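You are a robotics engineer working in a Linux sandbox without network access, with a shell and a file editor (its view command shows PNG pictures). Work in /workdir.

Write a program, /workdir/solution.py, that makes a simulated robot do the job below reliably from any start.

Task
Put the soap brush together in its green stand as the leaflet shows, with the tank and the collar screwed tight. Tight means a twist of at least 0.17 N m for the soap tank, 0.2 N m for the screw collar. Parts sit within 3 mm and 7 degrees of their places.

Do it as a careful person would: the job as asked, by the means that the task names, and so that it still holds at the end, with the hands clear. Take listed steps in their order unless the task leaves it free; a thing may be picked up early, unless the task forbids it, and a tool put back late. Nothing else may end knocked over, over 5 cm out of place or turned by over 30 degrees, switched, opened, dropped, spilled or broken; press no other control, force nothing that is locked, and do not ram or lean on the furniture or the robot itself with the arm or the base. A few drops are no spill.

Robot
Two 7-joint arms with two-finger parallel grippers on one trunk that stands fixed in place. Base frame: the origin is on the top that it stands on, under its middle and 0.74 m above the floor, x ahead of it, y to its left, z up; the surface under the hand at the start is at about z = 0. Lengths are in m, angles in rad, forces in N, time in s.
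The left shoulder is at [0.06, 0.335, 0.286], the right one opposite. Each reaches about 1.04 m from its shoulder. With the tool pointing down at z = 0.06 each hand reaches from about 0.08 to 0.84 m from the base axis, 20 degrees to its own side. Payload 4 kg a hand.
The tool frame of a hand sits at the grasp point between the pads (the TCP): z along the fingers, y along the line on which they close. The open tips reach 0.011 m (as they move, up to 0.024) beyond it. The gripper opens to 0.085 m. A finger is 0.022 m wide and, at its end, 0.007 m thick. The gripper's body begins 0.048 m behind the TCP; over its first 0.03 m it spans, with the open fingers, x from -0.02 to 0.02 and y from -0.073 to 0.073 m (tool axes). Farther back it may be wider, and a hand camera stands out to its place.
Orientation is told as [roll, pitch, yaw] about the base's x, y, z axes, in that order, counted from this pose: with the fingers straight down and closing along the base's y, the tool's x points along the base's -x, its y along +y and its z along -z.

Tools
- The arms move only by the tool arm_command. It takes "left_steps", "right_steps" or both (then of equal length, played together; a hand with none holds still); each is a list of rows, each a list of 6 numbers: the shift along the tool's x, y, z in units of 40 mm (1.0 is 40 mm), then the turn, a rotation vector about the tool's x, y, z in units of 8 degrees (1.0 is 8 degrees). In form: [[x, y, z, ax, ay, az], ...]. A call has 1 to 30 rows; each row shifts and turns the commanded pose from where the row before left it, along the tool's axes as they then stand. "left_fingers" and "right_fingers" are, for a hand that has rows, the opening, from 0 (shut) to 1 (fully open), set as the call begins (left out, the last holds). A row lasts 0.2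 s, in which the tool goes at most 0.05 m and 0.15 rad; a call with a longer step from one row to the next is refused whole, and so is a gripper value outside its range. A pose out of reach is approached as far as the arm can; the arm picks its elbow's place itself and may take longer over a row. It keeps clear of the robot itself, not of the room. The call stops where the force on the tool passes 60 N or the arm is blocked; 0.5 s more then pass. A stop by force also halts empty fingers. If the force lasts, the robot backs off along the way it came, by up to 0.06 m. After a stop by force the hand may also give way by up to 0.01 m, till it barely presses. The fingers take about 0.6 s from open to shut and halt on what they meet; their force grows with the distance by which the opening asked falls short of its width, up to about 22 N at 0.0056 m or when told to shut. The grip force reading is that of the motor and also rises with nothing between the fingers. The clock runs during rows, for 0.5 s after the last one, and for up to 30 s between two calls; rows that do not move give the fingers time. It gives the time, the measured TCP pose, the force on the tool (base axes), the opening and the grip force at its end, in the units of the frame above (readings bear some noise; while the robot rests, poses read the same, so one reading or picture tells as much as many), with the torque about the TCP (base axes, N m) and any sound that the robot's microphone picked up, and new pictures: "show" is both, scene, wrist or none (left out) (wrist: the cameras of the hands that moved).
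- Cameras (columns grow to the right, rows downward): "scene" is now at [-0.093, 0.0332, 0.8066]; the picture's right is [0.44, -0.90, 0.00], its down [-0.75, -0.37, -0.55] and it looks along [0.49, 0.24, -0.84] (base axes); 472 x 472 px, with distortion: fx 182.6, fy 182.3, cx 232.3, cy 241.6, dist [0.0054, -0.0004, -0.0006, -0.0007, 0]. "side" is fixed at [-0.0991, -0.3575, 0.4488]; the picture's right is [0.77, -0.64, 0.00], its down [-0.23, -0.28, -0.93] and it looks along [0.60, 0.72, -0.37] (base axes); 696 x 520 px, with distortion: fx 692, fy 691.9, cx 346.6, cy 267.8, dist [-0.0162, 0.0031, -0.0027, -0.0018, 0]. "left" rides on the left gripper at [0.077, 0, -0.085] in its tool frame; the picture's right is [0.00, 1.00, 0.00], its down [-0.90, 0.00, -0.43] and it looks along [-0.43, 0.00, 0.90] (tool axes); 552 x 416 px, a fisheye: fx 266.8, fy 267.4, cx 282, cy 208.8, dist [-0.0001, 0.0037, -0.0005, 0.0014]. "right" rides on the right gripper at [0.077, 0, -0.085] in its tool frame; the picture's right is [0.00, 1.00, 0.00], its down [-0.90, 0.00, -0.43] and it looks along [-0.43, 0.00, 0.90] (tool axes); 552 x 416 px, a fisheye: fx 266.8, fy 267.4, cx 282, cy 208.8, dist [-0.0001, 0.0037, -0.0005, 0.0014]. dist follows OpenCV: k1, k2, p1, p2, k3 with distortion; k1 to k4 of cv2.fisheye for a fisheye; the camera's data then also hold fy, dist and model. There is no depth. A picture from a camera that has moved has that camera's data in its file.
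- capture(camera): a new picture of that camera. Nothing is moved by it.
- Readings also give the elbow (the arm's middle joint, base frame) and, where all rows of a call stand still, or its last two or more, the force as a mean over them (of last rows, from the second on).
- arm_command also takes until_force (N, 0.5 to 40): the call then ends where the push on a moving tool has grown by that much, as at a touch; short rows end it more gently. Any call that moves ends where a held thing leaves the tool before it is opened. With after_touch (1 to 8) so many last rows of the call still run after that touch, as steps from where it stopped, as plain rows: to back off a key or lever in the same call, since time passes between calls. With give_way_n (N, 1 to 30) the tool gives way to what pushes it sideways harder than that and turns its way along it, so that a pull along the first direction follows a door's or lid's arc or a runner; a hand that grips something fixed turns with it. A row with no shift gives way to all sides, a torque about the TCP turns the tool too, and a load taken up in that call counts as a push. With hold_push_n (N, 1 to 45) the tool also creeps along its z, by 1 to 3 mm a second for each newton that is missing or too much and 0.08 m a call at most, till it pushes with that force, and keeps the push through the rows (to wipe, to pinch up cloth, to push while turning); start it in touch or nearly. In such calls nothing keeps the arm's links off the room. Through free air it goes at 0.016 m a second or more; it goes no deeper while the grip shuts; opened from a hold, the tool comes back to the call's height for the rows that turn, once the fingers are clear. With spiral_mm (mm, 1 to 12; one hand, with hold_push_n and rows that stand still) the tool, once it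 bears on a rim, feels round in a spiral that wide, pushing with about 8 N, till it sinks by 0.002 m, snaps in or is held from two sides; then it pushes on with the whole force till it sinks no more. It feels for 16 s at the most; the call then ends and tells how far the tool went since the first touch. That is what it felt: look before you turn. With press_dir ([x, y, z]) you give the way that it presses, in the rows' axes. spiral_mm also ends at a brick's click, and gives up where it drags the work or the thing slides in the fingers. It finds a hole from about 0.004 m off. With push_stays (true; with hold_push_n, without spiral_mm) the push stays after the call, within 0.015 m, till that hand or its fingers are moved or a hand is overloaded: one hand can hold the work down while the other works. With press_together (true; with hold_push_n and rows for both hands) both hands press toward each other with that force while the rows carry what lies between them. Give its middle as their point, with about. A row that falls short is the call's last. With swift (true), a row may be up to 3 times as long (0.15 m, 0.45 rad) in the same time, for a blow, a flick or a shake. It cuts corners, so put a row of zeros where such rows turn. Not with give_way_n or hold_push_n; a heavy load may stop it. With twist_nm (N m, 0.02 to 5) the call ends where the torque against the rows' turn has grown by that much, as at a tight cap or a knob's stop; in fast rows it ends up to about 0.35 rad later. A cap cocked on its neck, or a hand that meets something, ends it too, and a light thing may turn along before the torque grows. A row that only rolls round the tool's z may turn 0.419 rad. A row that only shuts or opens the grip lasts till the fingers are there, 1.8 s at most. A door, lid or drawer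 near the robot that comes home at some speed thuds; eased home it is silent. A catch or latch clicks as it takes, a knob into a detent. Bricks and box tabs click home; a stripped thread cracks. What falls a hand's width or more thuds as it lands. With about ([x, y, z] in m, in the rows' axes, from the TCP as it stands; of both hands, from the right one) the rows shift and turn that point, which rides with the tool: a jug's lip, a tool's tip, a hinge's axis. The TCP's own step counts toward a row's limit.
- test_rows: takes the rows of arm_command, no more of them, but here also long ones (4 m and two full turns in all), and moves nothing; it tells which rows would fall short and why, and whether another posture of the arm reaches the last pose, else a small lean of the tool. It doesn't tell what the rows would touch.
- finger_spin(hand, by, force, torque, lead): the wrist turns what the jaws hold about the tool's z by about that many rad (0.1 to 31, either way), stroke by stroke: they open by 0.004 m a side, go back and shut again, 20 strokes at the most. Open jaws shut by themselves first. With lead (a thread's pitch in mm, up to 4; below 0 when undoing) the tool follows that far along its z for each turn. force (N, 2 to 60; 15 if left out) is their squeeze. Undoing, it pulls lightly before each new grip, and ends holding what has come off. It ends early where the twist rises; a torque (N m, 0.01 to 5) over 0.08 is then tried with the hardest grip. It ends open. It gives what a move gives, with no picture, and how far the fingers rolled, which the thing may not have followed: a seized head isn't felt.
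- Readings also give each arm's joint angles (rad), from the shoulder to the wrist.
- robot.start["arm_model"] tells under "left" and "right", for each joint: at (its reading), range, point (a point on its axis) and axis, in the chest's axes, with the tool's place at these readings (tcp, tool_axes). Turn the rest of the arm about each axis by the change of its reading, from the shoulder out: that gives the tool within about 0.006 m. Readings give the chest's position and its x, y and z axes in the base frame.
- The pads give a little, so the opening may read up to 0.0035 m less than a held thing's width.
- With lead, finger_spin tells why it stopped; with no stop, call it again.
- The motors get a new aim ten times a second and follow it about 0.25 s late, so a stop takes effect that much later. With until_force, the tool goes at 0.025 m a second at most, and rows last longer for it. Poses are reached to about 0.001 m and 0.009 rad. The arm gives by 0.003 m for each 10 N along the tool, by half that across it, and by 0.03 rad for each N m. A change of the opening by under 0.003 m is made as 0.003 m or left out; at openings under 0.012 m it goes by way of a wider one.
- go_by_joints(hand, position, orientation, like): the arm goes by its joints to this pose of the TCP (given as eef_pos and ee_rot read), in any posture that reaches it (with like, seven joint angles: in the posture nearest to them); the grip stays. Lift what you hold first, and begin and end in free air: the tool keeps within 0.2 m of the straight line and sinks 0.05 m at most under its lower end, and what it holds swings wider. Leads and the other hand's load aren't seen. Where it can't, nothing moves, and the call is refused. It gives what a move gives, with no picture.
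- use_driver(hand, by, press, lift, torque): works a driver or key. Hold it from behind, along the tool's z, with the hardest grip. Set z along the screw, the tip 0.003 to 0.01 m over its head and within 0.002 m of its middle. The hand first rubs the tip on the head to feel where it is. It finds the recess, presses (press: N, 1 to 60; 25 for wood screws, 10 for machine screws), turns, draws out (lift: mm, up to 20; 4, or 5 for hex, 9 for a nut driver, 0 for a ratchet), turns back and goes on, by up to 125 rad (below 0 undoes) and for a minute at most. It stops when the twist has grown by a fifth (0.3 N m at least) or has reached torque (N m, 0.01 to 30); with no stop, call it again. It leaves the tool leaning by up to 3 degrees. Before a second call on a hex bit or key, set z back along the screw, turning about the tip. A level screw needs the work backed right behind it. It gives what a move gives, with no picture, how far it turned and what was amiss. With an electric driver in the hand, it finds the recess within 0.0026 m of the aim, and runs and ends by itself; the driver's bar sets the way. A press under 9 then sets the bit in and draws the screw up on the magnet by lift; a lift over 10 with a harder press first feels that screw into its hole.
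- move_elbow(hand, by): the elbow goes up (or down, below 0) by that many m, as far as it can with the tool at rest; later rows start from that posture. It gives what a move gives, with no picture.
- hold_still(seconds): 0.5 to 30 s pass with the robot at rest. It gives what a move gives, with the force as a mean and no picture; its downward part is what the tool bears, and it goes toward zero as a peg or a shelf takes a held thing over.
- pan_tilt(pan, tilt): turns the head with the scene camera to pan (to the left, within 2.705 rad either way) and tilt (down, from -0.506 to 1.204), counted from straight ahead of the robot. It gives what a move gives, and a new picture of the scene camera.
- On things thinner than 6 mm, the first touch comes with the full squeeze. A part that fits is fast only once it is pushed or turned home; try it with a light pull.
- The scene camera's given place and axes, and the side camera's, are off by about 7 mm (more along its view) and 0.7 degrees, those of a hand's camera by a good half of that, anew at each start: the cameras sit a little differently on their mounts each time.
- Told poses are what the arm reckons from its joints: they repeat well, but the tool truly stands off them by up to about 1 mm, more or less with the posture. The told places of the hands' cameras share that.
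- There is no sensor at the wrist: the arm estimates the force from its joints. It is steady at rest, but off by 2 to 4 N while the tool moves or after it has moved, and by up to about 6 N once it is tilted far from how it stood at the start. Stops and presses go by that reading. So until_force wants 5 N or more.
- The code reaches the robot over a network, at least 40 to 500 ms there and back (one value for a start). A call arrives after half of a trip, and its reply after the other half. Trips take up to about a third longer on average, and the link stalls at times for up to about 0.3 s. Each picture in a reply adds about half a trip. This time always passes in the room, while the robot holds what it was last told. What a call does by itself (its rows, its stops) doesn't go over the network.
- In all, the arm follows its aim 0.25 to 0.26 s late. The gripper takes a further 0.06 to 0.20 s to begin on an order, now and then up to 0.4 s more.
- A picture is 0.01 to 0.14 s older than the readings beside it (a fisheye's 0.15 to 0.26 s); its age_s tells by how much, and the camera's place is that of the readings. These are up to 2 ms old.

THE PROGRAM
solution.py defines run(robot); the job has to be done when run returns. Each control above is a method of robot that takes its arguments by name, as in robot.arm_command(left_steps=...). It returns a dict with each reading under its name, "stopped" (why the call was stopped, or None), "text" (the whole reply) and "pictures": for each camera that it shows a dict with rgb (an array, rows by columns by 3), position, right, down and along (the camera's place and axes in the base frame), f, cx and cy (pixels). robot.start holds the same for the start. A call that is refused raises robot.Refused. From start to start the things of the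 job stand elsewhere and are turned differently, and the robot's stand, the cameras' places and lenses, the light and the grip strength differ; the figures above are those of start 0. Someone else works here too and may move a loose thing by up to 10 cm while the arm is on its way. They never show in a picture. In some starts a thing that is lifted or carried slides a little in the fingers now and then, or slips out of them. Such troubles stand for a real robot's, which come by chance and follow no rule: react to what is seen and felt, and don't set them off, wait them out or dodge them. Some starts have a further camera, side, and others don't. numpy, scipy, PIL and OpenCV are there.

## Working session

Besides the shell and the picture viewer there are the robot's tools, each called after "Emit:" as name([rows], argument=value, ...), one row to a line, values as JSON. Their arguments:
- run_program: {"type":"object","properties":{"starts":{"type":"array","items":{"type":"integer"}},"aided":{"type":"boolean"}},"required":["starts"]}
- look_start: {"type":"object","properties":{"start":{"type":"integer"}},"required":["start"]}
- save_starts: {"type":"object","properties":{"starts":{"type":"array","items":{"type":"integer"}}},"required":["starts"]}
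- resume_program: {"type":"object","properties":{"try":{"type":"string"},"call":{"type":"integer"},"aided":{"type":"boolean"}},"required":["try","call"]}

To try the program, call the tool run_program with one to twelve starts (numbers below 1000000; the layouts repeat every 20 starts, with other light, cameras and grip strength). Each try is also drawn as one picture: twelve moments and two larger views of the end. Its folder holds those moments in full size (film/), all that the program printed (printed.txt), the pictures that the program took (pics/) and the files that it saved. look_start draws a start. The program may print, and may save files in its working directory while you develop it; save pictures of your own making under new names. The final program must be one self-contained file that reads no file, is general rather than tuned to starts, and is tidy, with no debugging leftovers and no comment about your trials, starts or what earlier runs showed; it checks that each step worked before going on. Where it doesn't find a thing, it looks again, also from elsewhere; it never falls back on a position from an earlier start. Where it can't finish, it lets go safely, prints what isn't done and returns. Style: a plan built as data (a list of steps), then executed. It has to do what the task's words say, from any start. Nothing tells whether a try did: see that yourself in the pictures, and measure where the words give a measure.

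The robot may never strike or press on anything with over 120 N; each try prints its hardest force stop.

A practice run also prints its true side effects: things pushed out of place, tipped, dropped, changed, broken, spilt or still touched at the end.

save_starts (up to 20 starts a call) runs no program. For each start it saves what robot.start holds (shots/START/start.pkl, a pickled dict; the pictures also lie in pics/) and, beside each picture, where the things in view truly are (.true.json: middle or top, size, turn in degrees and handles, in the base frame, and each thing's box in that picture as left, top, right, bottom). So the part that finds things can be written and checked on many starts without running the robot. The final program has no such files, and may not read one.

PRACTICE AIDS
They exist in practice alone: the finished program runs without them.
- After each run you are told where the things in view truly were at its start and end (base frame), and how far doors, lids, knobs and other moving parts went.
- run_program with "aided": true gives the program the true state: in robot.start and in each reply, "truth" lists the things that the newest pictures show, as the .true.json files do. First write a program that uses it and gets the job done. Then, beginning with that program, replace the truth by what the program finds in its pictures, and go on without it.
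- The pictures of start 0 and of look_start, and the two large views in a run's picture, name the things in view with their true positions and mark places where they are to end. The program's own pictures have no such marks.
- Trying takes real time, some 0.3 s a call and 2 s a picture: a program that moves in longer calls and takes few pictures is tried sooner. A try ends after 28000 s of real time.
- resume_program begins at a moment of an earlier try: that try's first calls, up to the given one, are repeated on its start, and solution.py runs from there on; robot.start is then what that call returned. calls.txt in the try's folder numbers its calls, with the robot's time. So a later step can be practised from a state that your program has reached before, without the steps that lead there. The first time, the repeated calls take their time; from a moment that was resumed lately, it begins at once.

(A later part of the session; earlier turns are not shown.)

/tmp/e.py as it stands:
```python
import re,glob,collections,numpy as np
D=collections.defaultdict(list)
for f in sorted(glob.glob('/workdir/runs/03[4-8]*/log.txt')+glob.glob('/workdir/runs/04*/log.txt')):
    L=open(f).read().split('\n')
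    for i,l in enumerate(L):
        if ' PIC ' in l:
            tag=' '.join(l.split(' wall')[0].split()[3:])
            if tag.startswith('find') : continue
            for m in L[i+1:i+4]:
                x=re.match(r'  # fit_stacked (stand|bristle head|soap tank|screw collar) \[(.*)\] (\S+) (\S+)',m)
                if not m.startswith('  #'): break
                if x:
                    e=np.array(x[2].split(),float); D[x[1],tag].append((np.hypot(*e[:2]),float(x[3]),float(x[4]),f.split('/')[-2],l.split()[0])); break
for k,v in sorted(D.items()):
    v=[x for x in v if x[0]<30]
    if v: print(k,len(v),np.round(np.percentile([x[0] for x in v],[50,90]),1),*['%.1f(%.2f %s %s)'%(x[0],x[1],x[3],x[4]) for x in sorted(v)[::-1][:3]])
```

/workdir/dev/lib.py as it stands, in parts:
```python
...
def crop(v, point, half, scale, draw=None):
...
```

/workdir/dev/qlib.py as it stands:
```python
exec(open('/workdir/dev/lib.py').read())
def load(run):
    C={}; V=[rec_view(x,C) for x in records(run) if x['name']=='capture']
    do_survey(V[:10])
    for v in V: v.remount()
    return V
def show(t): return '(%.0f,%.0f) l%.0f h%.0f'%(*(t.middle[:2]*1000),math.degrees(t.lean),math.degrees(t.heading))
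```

Emit:
run_program(starts=[152,153,154,155,156,157,158,159,160,161,162,163], aided=true)

```text
start 152: the program ran to its end; ended at 617 s after 318 calls; force stops 0; side effects: none; picture: runs/043_start152/film.png
truly, at the start (base frame, m): brush stand middle [0.244, 0.165, 0.011], turned 25.0 degrees; bristle head middle [0.316, 0.287, 0.019], turned 166.0 degrees; soap valve middle [0.248, 0.356, 0.013], turned 57.0 degrees; pump spring middle [0.383, 0.276, 0.013], turned 40.0 degrees; pump piston middle [0.429, 0.277, 0.014], turned -151.0 degrees; pump button middle [0.085, 0.22, 0.01], turned -93.0 degrees; soap tank middle [0.331, 0.041, 0.026], turned 174.0 degrees; screw collar middle [0.359, -0.033, 0.007], turned -17.0 degrees; caddy divider middle [0.278, -0.093, 0.081], turned 0.0 degrees; pesto dip middle [0.484, 0.575, 0.024], turned -90.0 degrees; plate hoop middle [0.278, -0.123, 0.052], turned -90.0 degrees; olive slice middle [0.361, 0.61, 0.021], turned -90.0 degrees; plate hoop middle [0.278, -0.153, 0.052], turned -90.0 degrees; serving board middle [0.379, 0.61, 0.005], turned -90.0 degrees; leaflet middle [0.578, 0.226, 0.133], turned -92.0 degrees; salami slice middle [0.279, 0.61, 0.021], turned -90.0 degrees
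truly, at the end (base frame, m): brush stand middle [0.244, 0.165, 0.011], turned 25.0 degrees; bristle head middle [0.244, 0.166, 0.025], turned 163.0 degrees; soap valve middle [0.244, 0.166, 0.047], turned 51.0 degrees; pump spring middle [0.243, 0.166, 0.063], turned 50.0 degrees; pump piston middle [0.244, 0.166, 0.08], turned -155.0 degrees; pump button middle [0.244, 0.166, 0.096], turned -111.0 degrees; soap tank middle [0.244, 0.166, 0.06], turned -174.0 degrees; screw collar middle [0.244, 0.166, 0.086], turned -15.0 degrees; olive slice middle [0.361, 0.61, 0.021], turned -90.0 degrees; salami slice middle [0.279, 0.61, 0.021], turned -90.0 degrees; drainer base middle [0.323, -0.475, 0.016], turned -90.0 degrees; garlic dip middle [0.444, 0.645, 0.024], turned -90.0 degrees; serving board middle [0.379, 0.61, 0.005], turned -90.0 degrees; plate hoop middle [0.278, -0.273, 0.052], turned -90.0 degrees; pesto dip middle [0.484, 0.575, 0.024], turned -90.0 degrees; leaflet middle [0.587, -0.475, 0.133], turned -90.0 degrees
318 The brush is put together and screwed tight.
318 t=616 wall=937

start 153: the program ran to its end; ended at 616 s after 332 calls; force stops 0; side effects: none; picture: runs/043_start153/film.png
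truly, at the start (base frame, m): brush stand middle [0.465, 0.295, 0.011], turned -95.0 degrees; bristle head middle [0.36, 0.255, 0.019], turned 49.0 degrees; soap valve middle [0.285, 0.233, 0.013], turned 62.0 degrees; pump spring middle [0.34, 0.066, 0.013], turned -41.0 degrees; pump piston middle [0.223, -0.031, 0.014], turned -30.0 degrees; pump button middle [0.369, -0.049, 0.01], turned 137.0 degrees; soap tank middle [0.255, 0.122, 0.026], turned 71.0 degrees; screw collar middle [0.343, 0.136, 0.007], turned 90.0 degrees; garlic dip middle [0.494, 0.545, 0.024], turned -90.0 degrees; olive slice middle [0.411, 0.51, 0.021], turned -90.0 degrees; serving board middle [0.429, 0.51, 0.005], turned -90.0 degrees; pesto dip middle [0.534, 0.475, 0.024], turned -90.0 degrees; salami slice middle [0.329, 0.51, 0.021], turned -90.0 degrees; caddy divider middle [0.328, -0.193, 0.081], turned 0.0 degrees; leaflet middle [0.637, 0.11, 0.133], turned -90.0 degrees; plate hoop middle [0.328, -0.223, 0.052], turned -90.0 degrees
truly, at the end (base frame, m): brush stand middle [0.466, 0.296, 0.011], turned -95.0 degrees; bristle head middle [0.468, 0.296, 0.025], turned 65.0 degrees; soap valve middle [0.468, 0.296, 0.047], turned 75.0 degrees; pump spring middle [0.469, 0.297, 0.063], turned 5.0 degrees; pump piston middle [0.468, 0.296, 0.08], turned 43.0 degrees; pump button middle [0.468, 0.296, 0.096], turned 162.0 degrees; soap tank middle [0.468, 0.296, 0.06], turned 117.0 degrees; screw collar middle [0.468, 0.296, 0.086], turned 105.0 degrees; plate hoop middle [0.328, -0.373, 0.052], turned -90.0 degrees; plate hoop middle [0.328, -0.343, 0.052], turned -90.0 degrees; plate hoop middle [0.328, -0.313, 0.052], turned -90.0 degrees; plate hoop middle [0.328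, -0.283, 0.052], turned -90.0 degrees; salami slice middle [0.329, 0.51, 0.021], turned -90.0 degrees; drainer base middle [0.373, -0.575, 0.016], turned -90.0 degrees; olive slice middle [0.411, 0.51, 0.021], turned -90.0 degrees; plate hoop middle [0.328, -0.253, 0.052], turned -90.0 degrees
181 Setback: the pump button is not where it stood.
332 The brush is put together and screwed tight.
332 t=616 wall=870

start 154: the program ran to its end; ended at 648 s after 364 calls; force stops 0; side effects: none; picture: runs/043_start154/film.png
truly, at the start (base frame, m): brush stand middle [0.217, 0.182, 0.011], turned -4.0 degrees; bristle head middle [0.231, 0.081, 0.019], turned -161.0 degrees; soap valve middle [0.443, 0.158, 0.013], turned -15.0 degrees; pump spring middle [0.299, 0.255, 0.013], turned 177.0 degrees; pump piston middle [0.337, -0.033, 0.014], turned -104.0 degrees; pump button middle [0.3, 0.203, 0.01], turned 115.0 degrees; soap tank middle [0.402, 0.092, 0.026], turned -11.0 degrees; screw collar middle [0.216, -0.107, 0.007], turned 157.0 degrees; caddy divider middle [0.278, -0.193, 0.081], turned 0.0 degrees; pesto dip middle [0.484, 0.475, 0.024], turned -90.0 degrees; garlic dip middle [0.444, 0.545, 0.024], turned -90.0 degrees; plate hoop middle [0.278, -0.223, 0.052], turned -90.0 degrees; plate hoop middle [0.278, -0.253, 0.052], turned -90.0 degrees; leaflet middle [0.573, 0.126, 0.133], turned -90.0 degrees; olive slice middle [0.361, 0.51, 0.021], turned -90.0 degrees; serving board middle [0.379, 0.51, 0.005], turned -90.0 degrees
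truly, at the end (base frame, m): brush stand middle [0.217, 0.182, 0.011], turned -3.0 degrees; bristle head middle [0.216, 0.183, 0.025], turned -163.0 degrees; soap valve middle [0.216, 0.183, 0.047], turned -2.0 degrees; pump spring middle [0.216, 0.182, 0.063], turned 176.0 degrees; pump piston middle [0.216, 0.183, 0.08], turned -77.0 degrees; pump button middle [0.216, 0.183, 0.096], turned 126.0 degrees; soap tank middle [0.216, 0.183, 0.06], turned 3.0 degrees; screw collar middle [0.216, 0.183, 0.086], turned 158.0 degrees; plate hoop middle [0.278, -0.373, 0.052], turned -90.0 degrees; plate hoop middle [0.278, -0.343, 0.052], turned -90.0 degrees; plate hoop middle [0.278, -0.313, 0.052], turned -90.0 degrees; plate hoop middle [0.278, -0.283, 0.052], turned -90.0 degrees; drainer base middle [0.323, -0.575, 0.016], turned -90.0 degrees; garlic dip middle [0.444, 0.545, 0.024], turned -90.0 degrees; olive slice middle [0.361, 0.51, 0.021], turned -90.0 degrees; salami slice middle [0.279, 0.51, 0.021], turned -90.0 degrees
217 Setback: the pump button has slid in the fingers.
364 The brush is put together and screwed tight.
364 t=648 wall=1008

start 155: the program ran to its end; ended at 586 s after 330 calls; force stops 0; side effects: none; picture: runs/043_start155/film.png
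truly, at the start (base frame, m): brush stand middle [0.337, -0.042, 0.011], turned -22.0 degrees; bristle head middle [0.296, 0.29, 0.019], turned 111.0 degrees; soap valve middle [0.454, 0.18, 0.013], turned -134.0 degrees; pump spring middle [0.508, 0.182, 0.013], turned 73.0 degrees; pump piston middle [0.288, 0.21, 0.014], turned -166.0 degrees; pump button middle [0.364, 0.168, 0.01], turned 179.0 degrees; soap tank middle [0.367, 0.102, 0.026], turned -18.0 degrees; screw collar middle [0.238, 0.057, 0.007], turned -11.0 degrees; caddy divider middle [0.328, -0.193, 0.081], turned 0.0 degrees; leaflet middle [0.637, 0.11, 0.133], turned -90.0 degrees; plate hoop middle [0.328, -0.223, 0.052], turned -90.0 degrees; pesto dip middle [0.534, 0.475, 0.024], turned -90.0 degrees; plate hoop middle [0.328, -0.253, 0.052], turned -90.0 degrees; plate hoop middle [0.328, -0.283, 0.052], turned -90.0 degrees; olive slice middle [0.411, 0.51, 0.021], turned -90.0 degrees; serving board middle [0.429, 0.51, 0.005], turned -90.0 degrees
truly, at the end (base frame, m): brush stand middle [0.338, -0.043, 0.011], turned -22.0 degrees; bristle head middle [0.338, -0.045, 0.025], turned 71.0 degrees; soap valve middle [0.338, -0.045, 0.047], turned -164.0 degrees; pump spring middle [0.337, -0.045, 0.063], turned 55.0 degrees; pump piston middle [0.338, -0.045, 0.08], turned -179.0 degrees; pump button middle [0.337, -0.045, 0.096], turned 164.0 degrees; soap tank middle [0.338, -0.045, 0.06], turned -32.0 degrees; screw collar middle [0.338, -0.045, 0.086], turned -41.0 degrees; plate hoop middle [0.328, -0.373, 0.052], turned -90.0 degrees; plate hoop middle [0.328, -0.343, 0.052], turned -90.0 degrees; plate hoop middle [0.328, -0.313, 0.052], turned -90.0 degrees; plate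 hoop middle [0.328, -0.283, 0.052], turned -90.0 degrees; salami slice middle [0.329, 0.51, 0.021], turned -90.0 degrees; drainer base middle [0.373, -0.575, 0.016], turned -90.0 degrees; olive slice middle [0.411, 0.51, 0.021], turned -90.0 degrees; plate hoop middle [0.328, -0.253, 0.052], turned -90.0 degrees
39 Setback: the bristle head is not where it stood.
330 The brush is put together and screwed tight.
330 t=586 wall=882

start 156: the program ran to its end; ended at 721 s after 358 calls; force stops 0; side effects: none; picture: runs/043_start156/film.png
truly, at the start (base frame, m): brush stand middle [0.428, 0.189, 0.011], turned -76.0 degrees; bristle head middle [0.276, 0.151, 0.019], turned -173.0 degrees; soap valve middle [0.338, 0.298, 0.013], turned -56.0 degrees; pump spring middle [0.311, 0.093, 0.013], turned -35.0 degrees; pump piston middle [0.391, 0.057, 0.014], turned -125.0 degrees; pump button middle [0.29, 0.031, 0.01], turned 69.0 degrees; soap tank middle [0.217, -0.028, 0.026], turned 97.0 degrees; screw collar middle [0.476, 0.032, 0.007], turned -117.0 degrees; olive slice middle [0.411, 0.51, 0.021], turned -90.0 degrees; pesto dip middle [0.534, 0.475, 0.024], turned -90.0 degrees; serving board middle [0.429, 0.51, 0.005], turned -90.0 degrees; salami slice middle [0.329, 0.51, 0.021], turned -90.0 degrees; garlic dip middle [0.494, 0.545, 0.024], turned -90.0 degrees; caddy divider middle [0.328, -0.193, 0.081], turned 0.0 degrees; plate hoop middle [0.328, -0.223, 0.052], turned -90.0 degrees; leaflet middle [0.632, 0.12, 0.133], turned -90.0 degrees
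truly, at the end (base frame, m): brush stand middle [0.43, 0.189, 0.011], turned -76.0 degrees; bristle head middle [0.431, 0.19, 0.025], turned -149.0 degrees; soap valve middle [0.431, 0.189, 0.047], turned -74.0 degrees; pump spring middle [0.432, 0.19, 0.063], turned -49.0 degrees; pump piston middle [0.431, 0.189, 0.08], turned -116.0 degrees; pump button middle [0.432, 0.19, 0.096], turned 70.0 degrees; soap tank middle [0.431, 0.19, 0.06], turned 91.0 degrees; screw collar middle [0.431, 0.19, 0.086], turned -113.0 degrees; plate hoop middle [0.328, -0.373, 0.052], turned -90.0 degrees; plate hoop middle [0.328, -0.343, 0.052], turned -90.0 degrees; plate hoop middle [0.328, -0.313, 0.052], turned -90.0 degrees; plate hoop middle [0.328, -0.283, 0.052], turned -90.0 degrees; salami slice middle [0.329, 0.51, 0.021], turned -90.0 degrees; drainer base middle [0.373, -0.575, 0.016], turned -90.0 degrees; olive slice middle [0.411, 0.51, 0.021], turned -90.0 degrees; plate hoop middle [0.328, -0.253, 0.052], turned -90.0 degrees
47 Setback: the soap valve is not where it stood.
118 Setback: the pump spring has slid in the fingers.
358 The brush is put together and screwed tight.
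358 t=721 wall=1040

start 157: the program ran to its end; ended at 516 s after 295 calls; force stops 0; side effects: none; picture: runs/043_start157/film.png
truly, at the start (base frame, m): brush stand middle [0.462, 0.207, 0.011], turned -2.0 degrees; bristle head middle [0.275, 0.308, 0.019], turned 91.0 degrees; soap valve middle [0.329, 0.091, 0.013], turned 39.0 degrees; pump spring middle [0.275, 0.015, 0.013], turned 145.0 degrees; pump piston middle [0.411, 0.077, 0.014], turned 50.0 degrees; pump button middle [0.339, -0.124, 0.01], turned 47.0 degrees; soap tank middle [0.398, -0.01, 0.026], turned -85.0 degrees; screw collar middle [0.483, 0.121, 0.007], turned -79.0 degrees; pesto dip middle [0.534, 0.475, 0.024], turned -90.0 degrees; olive slice middle [0.411, 0.51, 0.021], turned -90.0 degrees; serving board middle [0.429, 0.51, 0.005], turned -90.0 degrees; salami slice middle [0.329, 0.51, 0.021], turned -90.0 degrees; garlic dip middle [0.494, 0.545, 0.024], turned -90.0 degrees; caddy divider middle [0.328, -0.193, 0.081], turned 0.0 degrees; plate hoop middle [0.328, -0.223, 0.052], turned -90.0 degrees; plate hoop middle [0.328, -0.253, 0.052], turned -90.0 degrees
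truly, at the end (base frame, m): brush stand middle [0.463, 0.208, 0.011], turned -2.0 degrees; bristle head middle [0.462, 0.209, 0.025], turned 79.0 degrees; soap valve middle [0.462, 0.209, 0.047], turned 45.0 degrees; pump spring middle [0.462, 0.21, 0.063], turned 151.0 degrees; pump piston middle [0.462, 0.21, 0.08], turned 58.0 degrees; pump button middle [0.462, 0.209, 0.096], turned 58.0 degrees; soap tank middle [0.462, 0.209, 0.06], turned -69.0 degrees; screw collar middle [0.462, 0.209, 0.086], turned -95.0 degrees; plate hoop middle [0.328, -0.373, 0.052], turned -90.0 degrees; plate hoop middle [0.328, -0.343, 0.052], turned -90.0 degrees; plate hoop middle [0.328, -0.313, 0.052], turned -90.0 degrees; plate hoop middle [0.328, -0.283, 0.052], turned -90.0 degrees; salami slice middle [0.329, 0.51, 0.021], turned -90.0 degrees; drainer base middle [0.373, -0.575, 0.016], turned -90.0 degrees; olive slice middle [0.411, 0.51, 0.021], turned -90.0 degrees; long rail middle [0.226, -0.41, 0.005], turned -90.0 degrees
295 The brush is put together and screwed tight.
295 t=516 wall=832

start 158: the program ran to its end; ended at 581 s after 327 calls; force stops 0; side effects: none; picture: runs/043_start158/film.png
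truly, at the start (base frame, m): brush stand middle [0.119, 0.077, 0.011], turned 180.0 degrees; bristle head middle [0.453, 0.317, 0.019], turned -66.0 degrees; soap valve middle [0.309, 0.189, 0.013], turned 85.0 degrees; pump spring middle [0.427, 0.191, 0.013], turned 118.0 degrees; pump piston middle [0.294, -0.034, 0.014], turned 89.0 degrees; pump button middle [0.41, 0.019, 0.01], turned -78.0 degrees; soap tank middle [0.299, 0.063, 0.026], turned 176.0 degrees; screw collar middle [0.318, 0.244, 0.007], turned -89.0 degrees; leaflet middle [0.62, 0.057, 0.133], turned -87.0 degrees; caddy divider middle [0.328, -0.193, 0.081], turned 0.0 degrees; plate hoop middle [0.328, -0.223, 0.052], turned -90.0 degrees; plate hoop middle [0.328, -0.253, 0.052], turned -90.0 degrees; plate hoop middle [0.328, -0.283, 0.052], turned -90.0 degrees; pesto dip middle [0.534, 0.475, 0.024], turned -90.0 degrees; olive slice middle [0.411, 0.51, 0.021], turned -90.0 degrees; short rail middle [0.458, -0.285, 0.005], turned -90.0 degrees
truly, at the end (base frame, m): brush stand middle [0.119, 0.076, 0.011], turned 180.0 degrees; bristle head middle [0.118, 0.075, 0.025], turned -140.0 degrees; soap valve middle [0.118, 0.075, 0.047], turned 70.0 degrees; pump spring middle [0.118, 0.075, 0.063], turned 74.0 degrees; pump piston middle [0.118, 0.075, 0.08], turned 76.0 degrees; pump button middle [0.118, 0.075, 0.096], turned -105.0 degrees; soap tank middle [0.118, 0.075, 0.06], turned 129.0 degrees; screw collar middle [0.118, 0.075, 0.086], turned -159.0 degrees; plate hoop middle [0.328, -0.373, 0.052], turned -90.0 degrees; plate hoop middle [0.328, -0.343, 0.052], turned -90.0 degrees; plate hoop middle [0.328, -0.313, 0.052], turned -90.0 degrees; plate hoop middle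 [0.328, -0.283, 0.052], turned -90.0 degrees; salami slice middle [0.329, 0.51, 0.021], turned -90.0 degrees; drainer base middle [0.373, -0.575, 0.016], turned -90.0 degrees; olive slice middle [0.411, 0.51, 0.021], turned -90.0 degrees; plate hoop middle [0.328, -0.253, 0.052], turned -90.0 degrees
99 Setback: the soap tank is not where it stood.
327 The brush is put together and screwed tight.
327 t=581 wall=870

start 159: the program ran to its end; ended at 793 s after 343 calls; force stops 0; side effects: none; picture: runs/043_start159/film.png
truly, at the start (base frame, m): brush stand middle [0.285, 0.288, 0.011], turned -47.0 degrees; bristle head middle [0.339, -0.02, 0.019], turned 76.0 degrees; soap valve middle [0.482, 0.168, 0.013], turned 7.0 degrees; pump spring middle [0.482, 0.036, 0.013], turned 110.0 degrees; pump piston middle [0.354, 0.145, 0.014], turned 39.0 degrees; pump button middle [0.417, 0.25, 0.01], turned -18.0 degrees; soap tank middle [0.283, 0.158, 0.026], turned 16.0 degrees; screw collar middle [0.433, 0.093, 0.007], turned -88.0 degrees; caddy divider middle [0.328, -0.193, 0.081], turned 0.0 degrees; garlic dip middle [0.494, 0.545, 0.024], turned -90.0 degrees; plate hoop middle [0.328, -0.223, 0.052], turned -90.0 degrees; leaflet middle [0.637, 0.11, 0.133], turned -90.0 degrees; pesto dip middle [0.534, 0.475, 0.024], turned -90.0 degrees; olive slice middle [0.411, 0.51, 0.021], turned -90.0 degrees; serving board middle [0.429, 0.51, 0.005], turned -90.0 degrees; plate hoop middle [0.328, -0.253, 0.052], turned -90.0 degrees
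truly, at the end (base frame, m): brush stand middle [0.285, 0.288, 0.011], turned -47.0 degrees; bristle head middle [0.286, 0.289, 0.025], turned 106.0 degrees; soap valve middle [0.286, 0.289, 0.047], turned 20.0 degrees; pump spring middle [0.287, 0.288, 0.063], turned 135.0 degrees; pump piston middle [0.287, 0.288, 0.08], turned 53.0 degrees; pump button middle [0.286, 0.288, 0.096], turned -9.0 degrees; soap tank middle [0.286, 0.289, 0.06], turned 16.0 degrees; screw collar middle [0.286, 0.289, 0.086], turned -70.0 degrees; plate hoop middle [0.328, -0.373, 0.052], turned -90.0 degrees; plate hoop middle [0.328, -0.343, 0.052], turned -90.0 degrees; plate hoop middle [0.328, -0.313, 0.052], turned -90.0 degrees; plate hoop middle [0.328, -0.283, 0.052], turned -90.0 degrees; salami slice middle [0.329, 0.51, 0.021], turned -90.0 degrees; drainer base middle [0.373, -0.575, 0.016], turned -90.0 degrees; olive slice middle [0.411, 0.51, 0.021], turned -90.0 degrees; plate hoop middle [0.328, -0.253, 0.052], turned -90.0 degrees
92 Setback: the bristle head is not where it stood.
343 The brush is put together and screwed tight.
343 t=793 wall=988

start 160: the program ran to its end; ended at 528 s after 312 calls; force stops 0; side effects: none; picture: runs/043_start160/film.png
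truly, at the start (base frame, m): brush stand middle [0.35, 0.363, 0.011], turned 145.0 degrees; bristle head middle [0.213, 0.323, 0.019], turned 25.0 degrees; soap valve middle [0.331, 0.054, 0.013], turned -149.0 degrees; pump spring middle [0.197, 0.191, 0.013], turned 69.0 degrees; pump piston middle [0.44, 0.313, 0.014], turned -111.0 degrees; pump button middle [0.383, 0.204, 0.01], turned 48.0 degrees; soap tank middle [0.409, 0.106, 0.026], turned -127.0 degrees; screw collar middle [0.305, 0.244, 0.007], turned -36.0 degrees; garlic dip middle [0.494, 0.595, 0.024], turned -90.0 degrees; olive slice middle [0.411, 0.56, 0.021], turned -90.0 degrees; pesto dip middle [0.534, 0.525, 0.024], turned -90.0 degrees; serving board middle [0.429, 0.56, 0.005], turned -90.0 degrees; salami slice middle [0.329, 0.56, 0.021], turned -90.0 degrees; caddy divider middle [0.328, -0.143, 0.081], turned 0.0 degrees; plate hoop middle [0.328, -0.173, 0.052], turned -90.0 degrees; plate hoop middle [0.328, -0.203, 0.052], turned -90.0 degrees
truly, at the end (base frame, m): brush stand middle [0.349, 0.366, 0.011], turned 145.0 degrees; bristle head middle [0.35, 0.367, 0.025], turned 10.0 degrees; soap valve middle [0.35, 0.368, 0.047], turned -104.0 degrees; pump spring middle [0.35, 0.368, 0.063], turned 50.0 degrees; pump piston middle [0.35, 0.368, 0.08], turned -114.0 degrees; pump button middle [0.351, 0.367, 0.096], turned 80.0 degrees; soap tank middle [0.35, 0.367, 0.06], turned -96.0 degrees; screw collar middle [0.35, 0.367, 0.086], turned -37.0 degrees; plate hoop middle [0.328, -0.323, 0.052], turned -90.0 degrees; salami slice middle [0.329, 0.56, 0.021], turned -90.0 degrees; plate hoop middle [0.328, -0.293, 0.052], turned -90.0 degrees; drainer base middle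 [0.373, -0.525, 0.016], turned -90.0 degrees; olive slice middle [0.411, 0.56, 0.021], turned -90.0 degrees; plate hoop middle [0.328, -0.263, 0.052], turned -90.0 degrees; garlic dip middle [0.494, 0.595, 0.024], turned -90.0 degrees; serving board middle [0.429, 0.56, 0.005], turned -90.0 degrees
312 The brush is put together and screwed tight.
312 t=528 wall=792

start 161: the program ran to its end; ended at 586 s after 331 calls; force stops 0; side effects: none; picture: runs/043_start161/film.png
truly, at the start (base frame, m): brush stand middle [0.356, 0.03, 0.011], turned 89.0 degrees; bristle head middle [0.363, 0.286, 0.019], turned 152.0 degrees; soap valve middle [0.434, 0.127, 0.013], turned -74.0 degrees; pump spring middle [0.233, 0.137, 0.013], turned -22.0 degrees; pump piston middle [0.391, 0.127, 0.014], turned 34.0 degrees; pump button middle [0.264, 0.062, 0.01], turned -56.0 degrees; soap tank middle [0.199, -0.014, 0.026], turned 46.0 degrees; screw collar middle [0.397, -0.071, 0.007], turned -70.0 degrees; caddy divider middle [0.328, -0.193, 0.081], turned 0.0 degrees; plate hoop middle [0.328, -0.223, 0.052], turned -90.0 degrees; plate hoop middle [0.328, -0.253, 0.052], turned -90.0 degrees; plate hoop middle [0.328, -0.283, 0.052], turned -90.0 degrees; plate hoop middle [0.328, -0.313, 0.052], turned -90.0 degrees; short rail middle [0.458, -0.285, 0.005], turned -90.0 degrees; pesto dip middle [0.534, 0.475, 0.024], turned -90.0 degrees; short rail middle [0.51, -0.285, 0.005], turned -90.0 degrees
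truly, at the end (base frame, m): brush stand middle [0.356, 0.03, 0.011], turned 89.0 degrees; bristle head middle [0.355, 0.03, 0.025], turned 122.0 degrees; soap valve middle [0.355, 0.031, 0.047], turned -83.0 degrees; pump spring middle [0.354, 0.03, 0.063], turned -21.0 degrees; pump piston middle [0.355, 0.03, 0.08], turned 35.0 degrees; pump button middle [0.355, 0.031, 0.096], turned -58.0 degrees; soap tank middle [0.355, 0.03, 0.06], turned 77.0 degrees; screw collar middle [0.355, 0.03, 0.086], turned -83.0 degrees; plate hoop middle [0.328, -0.373, 0.052], turned -90.0 degrees; plate hoop middle [0.328, -0.343, 0.052], turned -90.0 degrees; plate hoop middle [0.328, -0.313, 0.052], turned -90.0 degrees; plate hoop middle [0.328, -0.283, 0.052], turned -90.0 degrees; salami slice middle [0.329, 0.51, 0.021], turned -90.0 degrees; drainer base middle [0.373, -0.575, 0.016], turned -90.0 degrees; olive slice middle [0.411, 0.51, 0.021], turned -90.0 degrees; plate hoop middle [0.328, -0.253, 0.052], turned -90.0 degrees
83 Setback: the pump piston is not where it stood.
331 The brush is put together and screwed tight.
331 t=586 wall=835

start 162: the program ran to its end; ended at 575 s after 343 calls; force stops 0; side effects: none; picture: runs/043_start162/film.png
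truly, at the start (base frame, m): brush stand middle [0.22, 0.286, 0.011], turned 130.0 degrees; bristle head middle [0.313, 0.113, 0.019], turned 70.0 degrees; soap valve middle [0.326, 0.222, 0.013], turned 168.0 degrees; pump spring middle [0.458, 0.253, 0.013], turned 158.0 degrees; pump piston middle [0.358, 0.029, 0.014], turned 142.0 degrees; pump button middle [0.228, 0.045, 0.01], turned 50.0 degrees; soap tank middle [0.418, 0.143, 0.026], turned -173.0 degrees; screw collar middle [0.245, -0.106, 0.007], turned -90.0 degrees; olive slice middle [0.411, 0.51, 0.021], turned -90.0 degrees; garlic dip middle [0.494, 0.545, 0.024], turned -90.0 degrees; caddy divider middle [0.328, -0.193, 0.081], turned 0.0 degrees; serving board middle [0.429, 0.51, 0.005], turned -90.0 degrees; salami slice middle [0.329, 0.51, 0.021], turned -90.0 degrees; pesto dip middle [0.534, 0.475, 0.024], turned -90.0 degrees; plate hoop middle [0.328, -0.223, 0.052], turned -90.0 degrees; leaflet middle [0.633, 0.114, 0.133], turned -90.0 degrees
truly, at the end (base frame, m): brush stand middle [0.22, 0.287, 0.011], turned 130.0 degrees; bristle head middle [0.22, 0.288, 0.025], turned 83.0 degrees; soap valve middle [0.22, 0.288, 0.047], turned 178.0 degrees; pump spring middle [0.221, 0.289, 0.063], turned 167.0 degrees; pump piston middle [0.22, 0.288, 0.08], turned 171.0 degrees; pump button middle [0.22, 0.287, 0.096], turned 69.0 degrees; soap tank middle [0.22, 0.288, 0.06], turned -145.0 degrees; screw collar middle [0.22, 0.288, 0.086], turned -72.0 degrees; plate hoop middle [0.328, -0.373, 0.052], turned -90.0 degrees; plate hoop middle [0.328, -0.343, 0.052], turned -90.0 degrees; plate hoop middle [0.328, -0.313, 0.052], turned -90.0 degrees; plate hoop middle [0.328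, -0.283, 0.052], turned -90.0 degrees; salami slice middle [0.329, 0.51, 0.021], turned -90.0 degrees; drainer base middle [0.373, -0.575, 0.016], turned -90.0 degrees; olive slice middle [0.411, 0.51, 0.021], turned -90.0 degrees; plate hoop middle [0.328, -0.253, 0.052], turned -90.0 degrees
343 The brush is put together and screwed tight.
343 t=575 wall=880

start 163: the program ran to its end; ended at 473 s after 280 calls; force stops 0; side effects: none; picture: runs/043_start163/film.png
truly, at the start (base frame, m): brush stand middle [0.364, 0.137, 0.011], turned 129.0 degrees; bristle head middle [0.482, 0.302, 0.019], turned 69.0 degrees; soap valve middle [0.367, 0.303, 0.013], turned -83.0 degrees; pump spring middle [0.269, 0.08, 0.013], turned -114.0 degrees; pump piston middle [0.243, 0.189, 0.014], turned -60.0 degrees; pump button middle [0.443, -0.129, 0.01], turned -62.0 degrees; soap tank middle [0.271, 0.006, 0.026], turned 73.0 degrees; screw collar middle [0.492, 0.195, 0.007], turned 78.0 degrees; pesto dip middle [0.534, 0.475, 0.024], turned -90.0 degrees; garlic dip middle [0.494, 0.545, 0.024], turned -90.0 degrees; olive slice middle [0.411, 0.51, 0.021], turned -90.0 degrees; serving board middle [0.429, 0.51, 0.005], turned -90.0 degrees; caddy divider middle [0.328, -0.193, 0.081], turned 0.0 degrees; salami slice middle [0.329, 0.51, 0.021], turned -90.0 degrees; leaflet middle [0.637, 0.11, 0.133], turned -90.0 degrees; plate hoop middle [0.328, -0.223, 0.052], turned -90.0 degrees
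truly, at the end (base frame, m): brush stand middle [0.364, 0.137, 0.011], turned 129.0 degrees; bristle head middle [0.365, 0.138, 0.025], turned 39.0 degrees; soap valve middle [0.365, 0.138, 0.047], turned -111.0 degrees; pump spring middle [0.366, 0.138, 0.063], turned -96.0 degrees; pump piston middle [0.365, 0.138, 0.08], turned -73.0 degrees; pump button middle [0.365, 0.138, 0.096], turned -34.0 degrees; soap tank middle [0.365, 0.138, 0.06], turned 73.0 degrees; screw collar middle [0.365, 0.138, 0.086], turned 64.0 degrees; plate hoop middle [0.328, -0.373, 0.052], turned -90.0 degrees; plate hoop middle [0.328, -0.343, 0.052], turned -90.0 degrees; plate hoop middle [0.328, -0.313, 0.052], turned -90.0 degrees; plate hoop middle [0.328, -0.283, 0.052], turned -90.0 degrees; salami slice middle [0.329, 0.51, 0.021], turned -90.0 degrees; drainer base middle [0.373, -0.575, 0.016], turned -90.0 degrees; olive slice middle [0.411, 0.51, 0.021], turned -90.0 degrees; plate hoop middle [0.328, -0.253, 0.052], turned -90.0 degrees
280 The brush is put together and screwed tight.
280 t=474 wall=745
```

```bash
cd /workdir && L=runs/043_start159/log.txt; n=$(grep -n "PRINT Setback" $L | head -1 | cut -d: -f1); sed -n "$((n-22)),$((n))p" $L | cut -c1-220; sed -n "$n,\$p" $L | grep -A14 "== review" | grep "#" | head; python dev/tw.py $(cd runs; ls -d 043_*); cat dev/tw.py
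```

```text
78 t164 arm r 2 fingers=0.531 285.3 286.9 155.5 r 0.0 0.0 0.26 F 0.8 1.9 -1.0 Tz 0.04 w 0.0452 0.1 q3 -0.126   
79 t166 go_ r 0  353.8 144.6 111.7 r 0.004 0.0 0.004 F -1.5 1.9 1.1 Tz -0.12 w 0.0452 0.0 q3 0.026   
80 PIC right pick pump piston wall 177 
  # check_loose [-0.7 -0.3 -0.2]
81 t169 arm r 3 fingers=0.531 353.6 144.8 64.0 r 0.002 0.0 0.004 F 0.1 0.3 0.0 Tz -0.01 w 0.0452 0.1 q3 0.014   
82 PIC right pick pump piston wall 179 
  # check_loose [ 0.3  0.1 -0.2]
83 t172 arm r 2 force=8 fingers=0.389 353.6 145.4 26.5 r 0.002 0.0 0.004 F 1.1 -0.5 1.8 Tz 0.11 w 0.0332 0.1 q3 0.028   
84 t174 arm r 2 fingers=0 354.7 145.2 26.3 r 0.002 0.0 0.004 F 0.2 0.6 -0.1 Tz 0.15 w 0.0192 32.9 q3 0.026   
85 t175 arm r 2  353.9 144.3 101.8 r 0.002 0.0 0.005 F 1.8 2.4 -0.9 Tz 0.24 w 0.0192 32.7 q3 0.01   piston(354,145,90,39,0)
== insert pump piston
86 t179 arm r 12  322.9 297.3 131.6 r -0.002 0.002 0.258 F 0.9 -1.7 -0.9 Tz 0.22 w 0.0192 33.0 q3 -0.033   piston(323,298,120,53,0)
87 PIC right insert pump piston wall 190 piston(323,297,120,53,0)
  # misfit 1.0
  # fit_stacked bristle head [-0.5  0.1  0. ] 0.56 0.79
88 t181 arm r 2  284.9 286.8 115.1 r 0.0 0.0 0.256 F 0.2 0.6 1.1 Tz -0.07 w 0.0192 33.0 q3 -0.009   piston(285,287,103,53,0)
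89 t184 arm r 11 force=6 285.0 287.2 92.0 r 0.0 0.002 0.256 F 1.1 0.5 4.7 Tz 0.14 w 0.0192 32.7 q3 -0.014   valve(285,288,46,22,0) piston(285,287,80,53,0)
== release 
90 t185 arm r 2 fingers=0.414 284.7 287.1 89.2 r 0.0 0.0 0.263 F 0.7 0.3 2.0 Tz 0.27 w 0.0352 0.0 q3 -0.016   valve(285,288,47,22,0) spring(284,287,63,137,0) piston(285,287,80,54,0)
91 t187 arm r 2  284.4 286.7 163.1 r 0.002 0.0 0.263 F -0.3 0.4 -0.9 Tz 0.06 w 0.0352 0.1 q3 -0.03   
92 PIC right release  wall 201 
  # fit_stacked bristle head [-0.5 -0.1  0. ] 0.36 0.68
PRINT Setback: the bristle head is not where it stood.
  # fit_stacked bristle head [ -4.  -11.6   0. ] 0.36 0.54
  # fit_stacked bristle head [-0.2  0.4  0. ] 0.58 0.75
  # fit_stacked bristle head [1.  1.2 0. ] 0.65 0.70
  # fit_stacked bristle head [ 0.9 -0.6  0. ] 0.31 0.62
  # fit_stacked bristle head [-0.5 -0.1  0. ] 0.69 0.57
  # fit_stacked pump spring [4.5 2.4 0. ] 0.28 0.73
  # fit_stacked pump spring [-3.  -0.7  0. ] 0.30 0.76
  # fit_stacked pump piston [-0.4  0.7 -0.1] 0.66 0.94
  # sight stand[-0.5 -1.1  0. ] head[-0.5 -0.1  0. ] valve[-0.5 -1.1 -0.8] spring[ 0.5 -0.1  0. ] tank[-0.2 -0.5  0. ] button[ 0.2 -0.1  0.2] collar[-0.2  0.5  0. ]
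043_start152 tank slack -0.06 662:0.03(t277 c265) 668:0.09(t284 c258) 673:0.06(t288 c254) 677:0.07(t292 c250) 682:0.06(t297 c245) 686:0.06(t301 c241) 690:0.07(t306 c236) 690:0.02(t306 c236) 695:0.03(t310 c232) 699:0.13(t314 c228) 704:0.09(t319 c223) 708:0.23(t323 c219) 712:0.27(t326 c215) 716:0.26(t330 c211) 720:0.25(t334 c207) 720:-0.07(t335 c207)
043_start152 collar slack 0.26 690:-0.04(t337 c157) 690:-0.07(t337 c157) 695:-0.02(t337 c162) 700:-0.01(t337 c167) 704:-0.03(t337 c171) 708:-0.02(t337 c176) 713:-0.02(t337 c180) 717:0.01(t337 c184) 722:0.02(t337 c189) 722:-0.01(t337 c189) 726:0.08(t336 c193) 730:0.19(t336 c196) 734:0.29(t337 c198) 737:0.38(t337 c201) 737:0.32(t337 c201) 737:0.26(t337 c201)
043_start153 tank slack 0.01 682:0.06(t268 c66) 686:0.08(t271 c62) 691:0.06(t277 c57) 691:-0.07(t277 c57) 695:-0.02(t281 c53) 699:0.04(t286 c48) 704:0.07(t290 c44) 708:0.21(t293 c40) 712:0.30(t297 c36) 712:0.27(t297 c36) 712:0.24(t297 c36) 716:0.23(t301 c32) 720:0.21(t305 c28) 723:0.81(t307 c25) 723:0.85(t307 c25) 723:0.85(t307 c25)
043_start153 collar slack -0.02 691:-0.02(t308 c327) 691:-0.01(t307 c328) 695:0.00(t308 c331) 700:-0.01(t308 c335) 704:0.00(t308 c340) 709:0.00(t308 c344) 713:-0.01(t308 c349) 718:0.00(t308 c354) 722:-0.04(t308 c358) 726:0.13(t307 c2) 730:0.27(t307 c6) 734:0.43(t308 c8) 734:0.33(t307 c10) 737:0.56(t307 c12) 737:0.49(t308 c12) 737:0.41(t308 c12)
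043_start154 tank slack 0.07 679:-0.14(t163 c237) 683:-0.15(t167 c233) 686:-0.14(t171 c229) 690:0.06(t175 c225) 694:0.25(t178 c222) 697:0.25(t181 c219) 700:0.45(t185 c215) 700:0.43(t185 c215) 700:0.42(t185 c215) 704:0.39(t188 c212) 704:0.39(t188 c212) 704:0.39(t188 c212) 704:0.02(t188 c213) 707:0.41(t191 c209) 707:0.40(t191 c209) 707:0.40(t191 c209)
043_start154 collar slack -0.01 691:-0.16(t192 c165) 695:-0.16(t191 c169) 700:-0.13(t191 c174) 705:-0.12(t191 c178) 709:-0.13(t191 c183) 714:-0.12(t191 c187) 718:-0.10(t191 c192) 718:-0.15(t191 c192) 722:-0.02(t191 c196) 727:0.10(t191 c200) 730:0.31(t193 c202) 730:0.24(t193 c202) 730:0.18(t193 c202) 734:0.46(t195 c204) 734:0.39(t195 c204) 734:0.33(t195 c204)
043_start155 tank slack -0.73 668:-0.02(t51 c31) 673:0.00(t56 c26) 677:-0.02(t60 c22) 682:-0.02(t65 c17) 686:-0.02(t69 c13) 690:0.00(t73 c9) 690:-0.04(t74 c8) 695:0.05(t77 c4) 699:0.06(t82 c359) 703:0.13(t86 c355) 708:0.18(t90 c351) 712:0.23(t94 c347) 716:0.31(t98 c343) 716:0.28(t98 c343) 716:0.27(t98 c343) 720:0.25(t102 c339)
043_start155 collar slack -0.51 682:-0.09(t103 c318) 687:-0.07(t103 c322) 692:-0.08(t103 c327) 692:-0.10(t103 c327) 696:-0.06(t103 c332) 701:-0.06(t103 c336) 705:-0.07(t103 c341) 710:-0.08(t103 c345) 715:-0.07(t103 c350) 719:-0.01(t103 c354) 723:0.10(t102 c359) 727:0.23(t103 c2) 731:0.34(t103 c5) 734:0.48(t103 c8) 734:0.43(t103 c8) 734:0.38(t103 c9)
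043_start156 tank slack 0.21 675:0.15(t74 c255) 679:0.11(t79 c250) 684:0.25(t83 c246) 684:0.16(t84 c246) 687:-0.04(t87 c242) 691:0.02(t90 c239) 695:-0.02(t94 c235) 699:-0.06(t99 c230) 703:-0.04(t102 c227) 707:0.06(t106 c223) 710:0.29(t110 c219) 714:0.40(t113 c216) 714:0.39(t113 c216) 714:0.36(t113 c216) 717:0.29(t117 c212) 721:0.20(t120 c209)
043_start156 collar slack 0.17 678:-0.05(t120 c152) 683:-0.09(t120 c156) 687:-0.11(t120 c161) 692:-0.11(t120 c166) 692:-0.13(t120 c166) 696:0.05(t120 c170) 701:0.03(t120 c174) 705:0.03(t120 c179) 710:0.05(t120 c183) 714:0.03(t120 c188) 718:0.13(t120 c192) 723:0.27(t121 c195) 727:0.37(t121 c199) 730:0.46(t120 c203) 730:0.44(t121 c203) 730:0.33(t121 c203)
043_start157 tank slack -0.15 682:-0.14(t110 c48) 687:-0.14(t115 c43) 691:-0.15(t119 c39) 691:-0.17(t119 c39) 696:0.07(t123 c35) 700:0.12(t127 c30) 704:0.14(t131 c26) 708:0.18(t135 c22) 713:0.25(t139 c18) 713:0.20(t139 c18) 717:0.32(t143 c14) 717:0.33(t143 c14) 717:0.31(t143 c14) 721:0.31(t147 c10) 721:0.32(t147 c10) 721:0.32(t147 c10)
043_start157 collar slack 0.00 709:0.00(t148 c359) 713:-0.03(t148 c3) 718:-0.01(t148 c8) 722:0.09(t148 c12) 726:0.18(t148 c15) 730:0.21(t148 c16) 734:0.35(t148 c19) 738:0.47(t148 c22) 738:0.42(t148 c22) 738:0.31(t148 c22) 741:0.51(t148 c23) 741:0.38(t148 c24) 741:0.32(t148 c24) 745:0.54(t148 c26) 745:0.42(t148 c26) 745:0.38(t148 c26)
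043_start158 tank slack -0.14 673:-0.01(t43 c265) 677:0.00(t47 c261) 682:-0.02(t52 c256) 686:0.00(t56 c252) 691:-0.02(t61 c247) 691:-0.05(t61 c247) 695:0.03(t65 c243) 699:0.07(t69 c239) 704:0.14(t73 c235) 708:0.16(t78 c230) 712:0.23(t82 c226) 716:0.25(t86 c222) 720:0.27(t90 c218) 724:0.48(t91 c217) 724:0.45(t91 c217) 724:0.45(t91 c217)
043_start158 collar slack -0.21 678:0.06(t90 c236) 683:0.09(t90 c241) 687:0.09(t90 c245) 692:0.03(t90 c250) 692:0.01(t90 c250) 696:0.08(t91 c255) 701:0.08(t90 c259) 705:0.11(t90 c264) 710:0.08(t90 c268) 714:0.11(t90 c273) 718:0.10(t90 c277) 723:0.21(t90 c281) 727:0.36(t90 c285) 730:0.51(t90 c289) 730:0.45(t90 c289) 730:0.34(t90 c289)
043_start159 tank slack 0.39 682:0.02(t51 c143) 686:0.04(t56 c138) 691:0.01(t60 c134) 691:-0.03(t60 c134) 695:0.07(t65 c129) 700:0.08(t69 c125) 703:0.17(t73 c121) 707:0.23(t77 c117) 712:0.28(t81 c113) 716:0.28(t85 c109) 719:0.30(t89 c105) 719:0.30(t89 c105) 719:0.29(t89 c105) 723:0.38(t90 c104) 723:0.33(t90 c104) 723:0.42(t90 c104)
043_start159 collar slack 0.29 691:0.04(t90 c45) 691:-0.03(t90 c45) 695:-0.04(t90 c49) 700:0.06(t90 c53) 704:0.06(t90 c58) 708:0.04(t90 c62) 713:0.03(t90 c67) 717:0.05(t90 c71) 722:0.03(t90 c75) 726:0.22(t90 c80) 730:0.35(t90 c82) 734:0.37(t90 c84) 734:0.28(t90 c84) 738:0.58(t90 c85) 738:0.50(t90 c86) 738:0.40(t90 c86)
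043_start160 tank slack -0.27 673:0.04(t60 c346) 677:0.03(t65 c341) 682:0.01(t69 c337) 686:0.00(t73 c333) 690:0.03(t78 c328) 690:-0.08(t78 c328) 695:-0.16(t82 c324) 699:-0.09(t86 c320) 703:-0.05(t90 c315) 708:0.01(t94 c311) 712:0.08(t98 c307) 716:0.12(t102 c303) 720:0.14(t106 c299) 723:0.94(t106 c298) 723:0.90(t106 c298) 723:0.93(t106 c298)
043_start160 collar slack -0.06 722:0.10(t107 c288) 726:0.23(t107 c292) 730:0.38(t107 c296) 733:0.48(t106 c298) 733:0.40(t107 c299) 733:0.35(t107 c299) 737:0.46(t106 c299) 737:0.40(t107 c299) 737:0.32(t107 c299) 741:0.45(t107 c300) 741:0.36(t107 c300) 745:0.38(t107 c300) 749:0.34(t107 c300) 753:0.65(t106 c301) 753:0.60(t106 c301) 753:0.53(t107 c301)
043_start161 tank slack -0.35 687:0.01(t12 c180) 691:0.02(t16 c176) 691:0.00(t17 c175) 695:0.17(t21 c171) 699:0.21(t24 c167) 704:0.21(t29 c162) 707:0.29(t33 c158) 711:0.42(t36 c155) 711:0.40(t36 c155) 711:0.37(t36 c155) 715:0.44(t40 c151) 715:0.45(t40 c151) 715:0.44(t40 c151) 719:0.46(t44 c147) 719:0.40(t44 c147) 719:0.41(t44 c147)
043_start161 collar slack -0.43 692:0.06(t44 c119) 692:0.04(t44 c119) 696:0.07(t44 c123) 701:0.07(t44 c128) 705:0.06(t44 c132) 710:0.08(t44 c137) 714:0.09(t44 c141) 719:0.14(t44 c146) 723:0.20(t44 c150) 727:0.31(t45 c153) 731:0.46(t45 c156) 731:0.37(t46 c156) 731:0.29(t46 c156) 735:0.56(t45 c160) 735:0.55(t45 c160) 735:0.47(t45 c160)
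043_start162 tank slack -0.07 690:-0.09(t198 c336) 690:-0.10(t198 c336) 695:-0.02(t202 c332) 699:0.03(t206 c328) 703:0.08(t210 c324) 707:0.12(t214 c320) 711:0.18(t218 c316) 715:0.21(t222 c312) 719:0.20(t226 c308) 719:-0.08(t225 c309) 723:0.33(t228 c306) 723:0.28(t228 c306) 727:0.18(t228 c306) 730:0.44(t228 c304) 730:0.43(t228 c304) 730:0.42(t228 c304)
043_start162 collar slack -0.17 686:-0.01(t228 c240) 691:-0.02(t228 c245) 691:-0.04(t228 c245) 695:0.00(t228 c249) 700:-0.01(t228 c254) 704:-0.01(t228 c258) 709:0.00(t228 c263) 713:-0.01(t228 c267) 718:-0.01(t228 c272) 718:-0.04(t228 c272) 722:0.07(t228 c276) 726:0.17(t228 c281) 730:0.31(t228 c283) 734:0.42(t228 c286) 734:0.33(t228 c287) 734:0.29(t228 c287)
043_start163 tank slack 0.24 673:0.01(t279 c42) 677:0.01(t284 c37) 682:-0.01(t289 c32) 686:-0.08(t293 c28) 691:-0.08(t297 c24) 691:-0.11(t298 c23) 695:-0.05(t302 c19) 699:0.04(t306 c15) 703:0.05(t311 c10) 708:0.12(t314 c6) 712:0.17(t318 c2) 716:0.17(t322 c358) 720:0.24(t326 c354) 723:0.39(t326 c354) 723:0.32(t326 c354) 723:0.41(t326 c354)
043_start163 collar slack 0.08 687:0.00(t326 c322) 692:0.00(t326 c327) 692:-0.03(t326 c327) 697:0.01(t326 c332) 701:0.02(t326 c336) 706:0.00(t326 c341) 710:0.02(t326 c345) 714:0.03(t326 c350) 719:0.04(t326 c354) 723:0.16(t326 c359) 727:0.27(t325 c2) 731:0.38(t326 c5) 731:0.31(t326 c5) 734:0.54(t326 c8) 734:0.49(t326 c9) 734:0.41(t326 c9)
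import re,sys
for run in sys.argv[1:]:
    L=open(f'/workdir/runs/{run}/log.txt').read().split('\n'); yaw={}; rows=[]; on=False
    for l in L+['== end']:
        for n,x in re.findall(r'(\w+)\(([-\d,.]+)\)',l):
            v=x.split(',')
            if len(v)==5: yaw[n]=float(v[3])
        if l.startswith('=='):
            if on and rows:
                import numpy as np
                sl=np.median([r[0] for r in rows[:-10]] or [0])
                print(run,name,'slack %.2f'%sl,' '.join('%d:%.2f(t%d c%d)'%(r[1],r[0]-sl,r[2],r[3]) for r in rows[-16:]))
            on='tighten' in l; name=l.split()[-1]; rows=[]
        m=re.match(r'  # twist (\S+) \[(.*)\]',l)
        if m and on:
            t=[int(x) for x in m.group(2).split(',')]
            rows.append((float(m.group(1)),t[7] if name=='collar' else t[5],(yaw['head']-yaw['tank'])%360,(yaw['tank']-yaw['collar'])%360))
```

```bash
cd /workdir && cat > /tmp/e2.py <<'E'
exec(open('/tmp/e.py').read().split('for k,v in sorted')[0])
for k,v in sorted(D.items()):
    v=[x for x in v if x[0]<4]
    if v: print(k,len(v),'a',sorted(x[1] for x in v)[:6],'m',sorted(x[2] for x in v)[:6])
E
python /tmp/e2.py; cat > /tmp/v.py <<'E'
exec(open('/workdir/dev/qlib.py').read())
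V=load('043_start159')
ims=[crop(v,[0.285,0.288,0.04],90,4) for v in V if v.n in (87,92)]
cv2.imwrite('/tmp/a.png',np.hstack(ims))
E
python /tmp/v.py
```

```text
('bristle head', 'insert pump piston') 85 a [0.54, 0.56, 0.59, 0.61, 0.62, 0.64] m [0.69, 0.69, 0.7, 0.72, 0.73, 0.73]
('bristle head', 'insert pump spring') 85 a [0.52, 0.61, 0.62, 0.63, 0.69, 0.69] m [0.71, 0.71, 0.71, 0.72, 0.73, 0.74]
('bristle head', 'insert soap tank') 83 a [0.56, 0.57, 0.58, 0.62, 0.62, 0.62] m [0.58, 0.64, 0.64, 0.65, 0.65, 0.65]
('bristle head', 'insert soap valve') 85 a [0.56, 0.61, 0.63, 0.66, 0.66, 0.67] m [0.8, 0.8, 0.81, 0.82, 0.82, 0.83]
('bristle head', 'release') 337 a [0.36, 0.37, 0.42, 0.42, 0.43, 0.44] m [0.61, 0.62, 0.63, 0.63, 0.64, 0.64]
('bristle head', 'review_stack') 45 a [0.41, 0.42, 0.43, 0.49, 0.51, 0.53] m [0.51, 0.57, 0.58, 0.58, 0.59, 0.62]
('screw collar', 'release') 80 a [0.79, 0.8, 0.81, 0.82, 0.82, 0.83] m [0.54, 0.57, 0.57, 0.59, 0.6, 0.6]
('screw collar', 'screw screw collar') 158 a [0.8, 0.81, 0.81, 0.82, 0.82, 0.82] m [0.46, 0.46, 0.46, 0.47, 0.47, 0.47]
('screw collar', 'tighten screw collar') 75 a [0.81, 0.84, 0.84, 0.85, 0.87, 0.87] m [0.56, 0.56, 0.57, 0.57, 0.57, 0.57]
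('soap tank', 'insert pump button') 84 a [0.65, 0.67, 0.69, 0.7, 0.7, 0.7] m [0.64, 0.65, 0.65, 0.65, 0.66, 0.67]
('soap tank', 'insert screw collar') 80 a [0.84, 0.86, 0.87, 0.87, 0.87, 0.88] m [0.45, 0.45, 0.45, 0.45, 0.45, 0.45]
('soap tank', 'release') 162 a [0.46, 0.51, 0.6, 0.61, 0.61, 0.61] m [0.4, 0.4, 0.41, 0.41, 0.41, 0.41]
('soap tank', 'review_stack') 20 a [0.68, 0.68, 0.69, 0.7, 0.71, 0.72] m [0.4, 0.41, 0.43, 0.44, 0.44, 0.47]
('soap tank', 'screw soap tank') 178 a [0.56, 0.58, 0.59, 0.59, 0.61, 0.62] m [0.55, 0.56, 0.59, 0.59, 0.59, 0.59]
('soap tank', 'tighten soap tank') 82 a [0.65, 0.66, 0.67, 0.67, 0.67, 0.68] m [0.63, 0.64, 0.65, 0.66, 0.67, 0.67]
('stand', 'insert bristle head') 85 a [0.5, 0.51, 0.51, 0.52, 0.52, 0.53] m [0.65, 0.69, 0.7, 0.71, 0.73, 0.74]
('stand', 'review_stack') 24 a [0.56, 0.56, 0.56, 0.57, 0.57, 0.58] m [0.33, 0.33, 0.33, 0.45, 0.45, 0.45]
```

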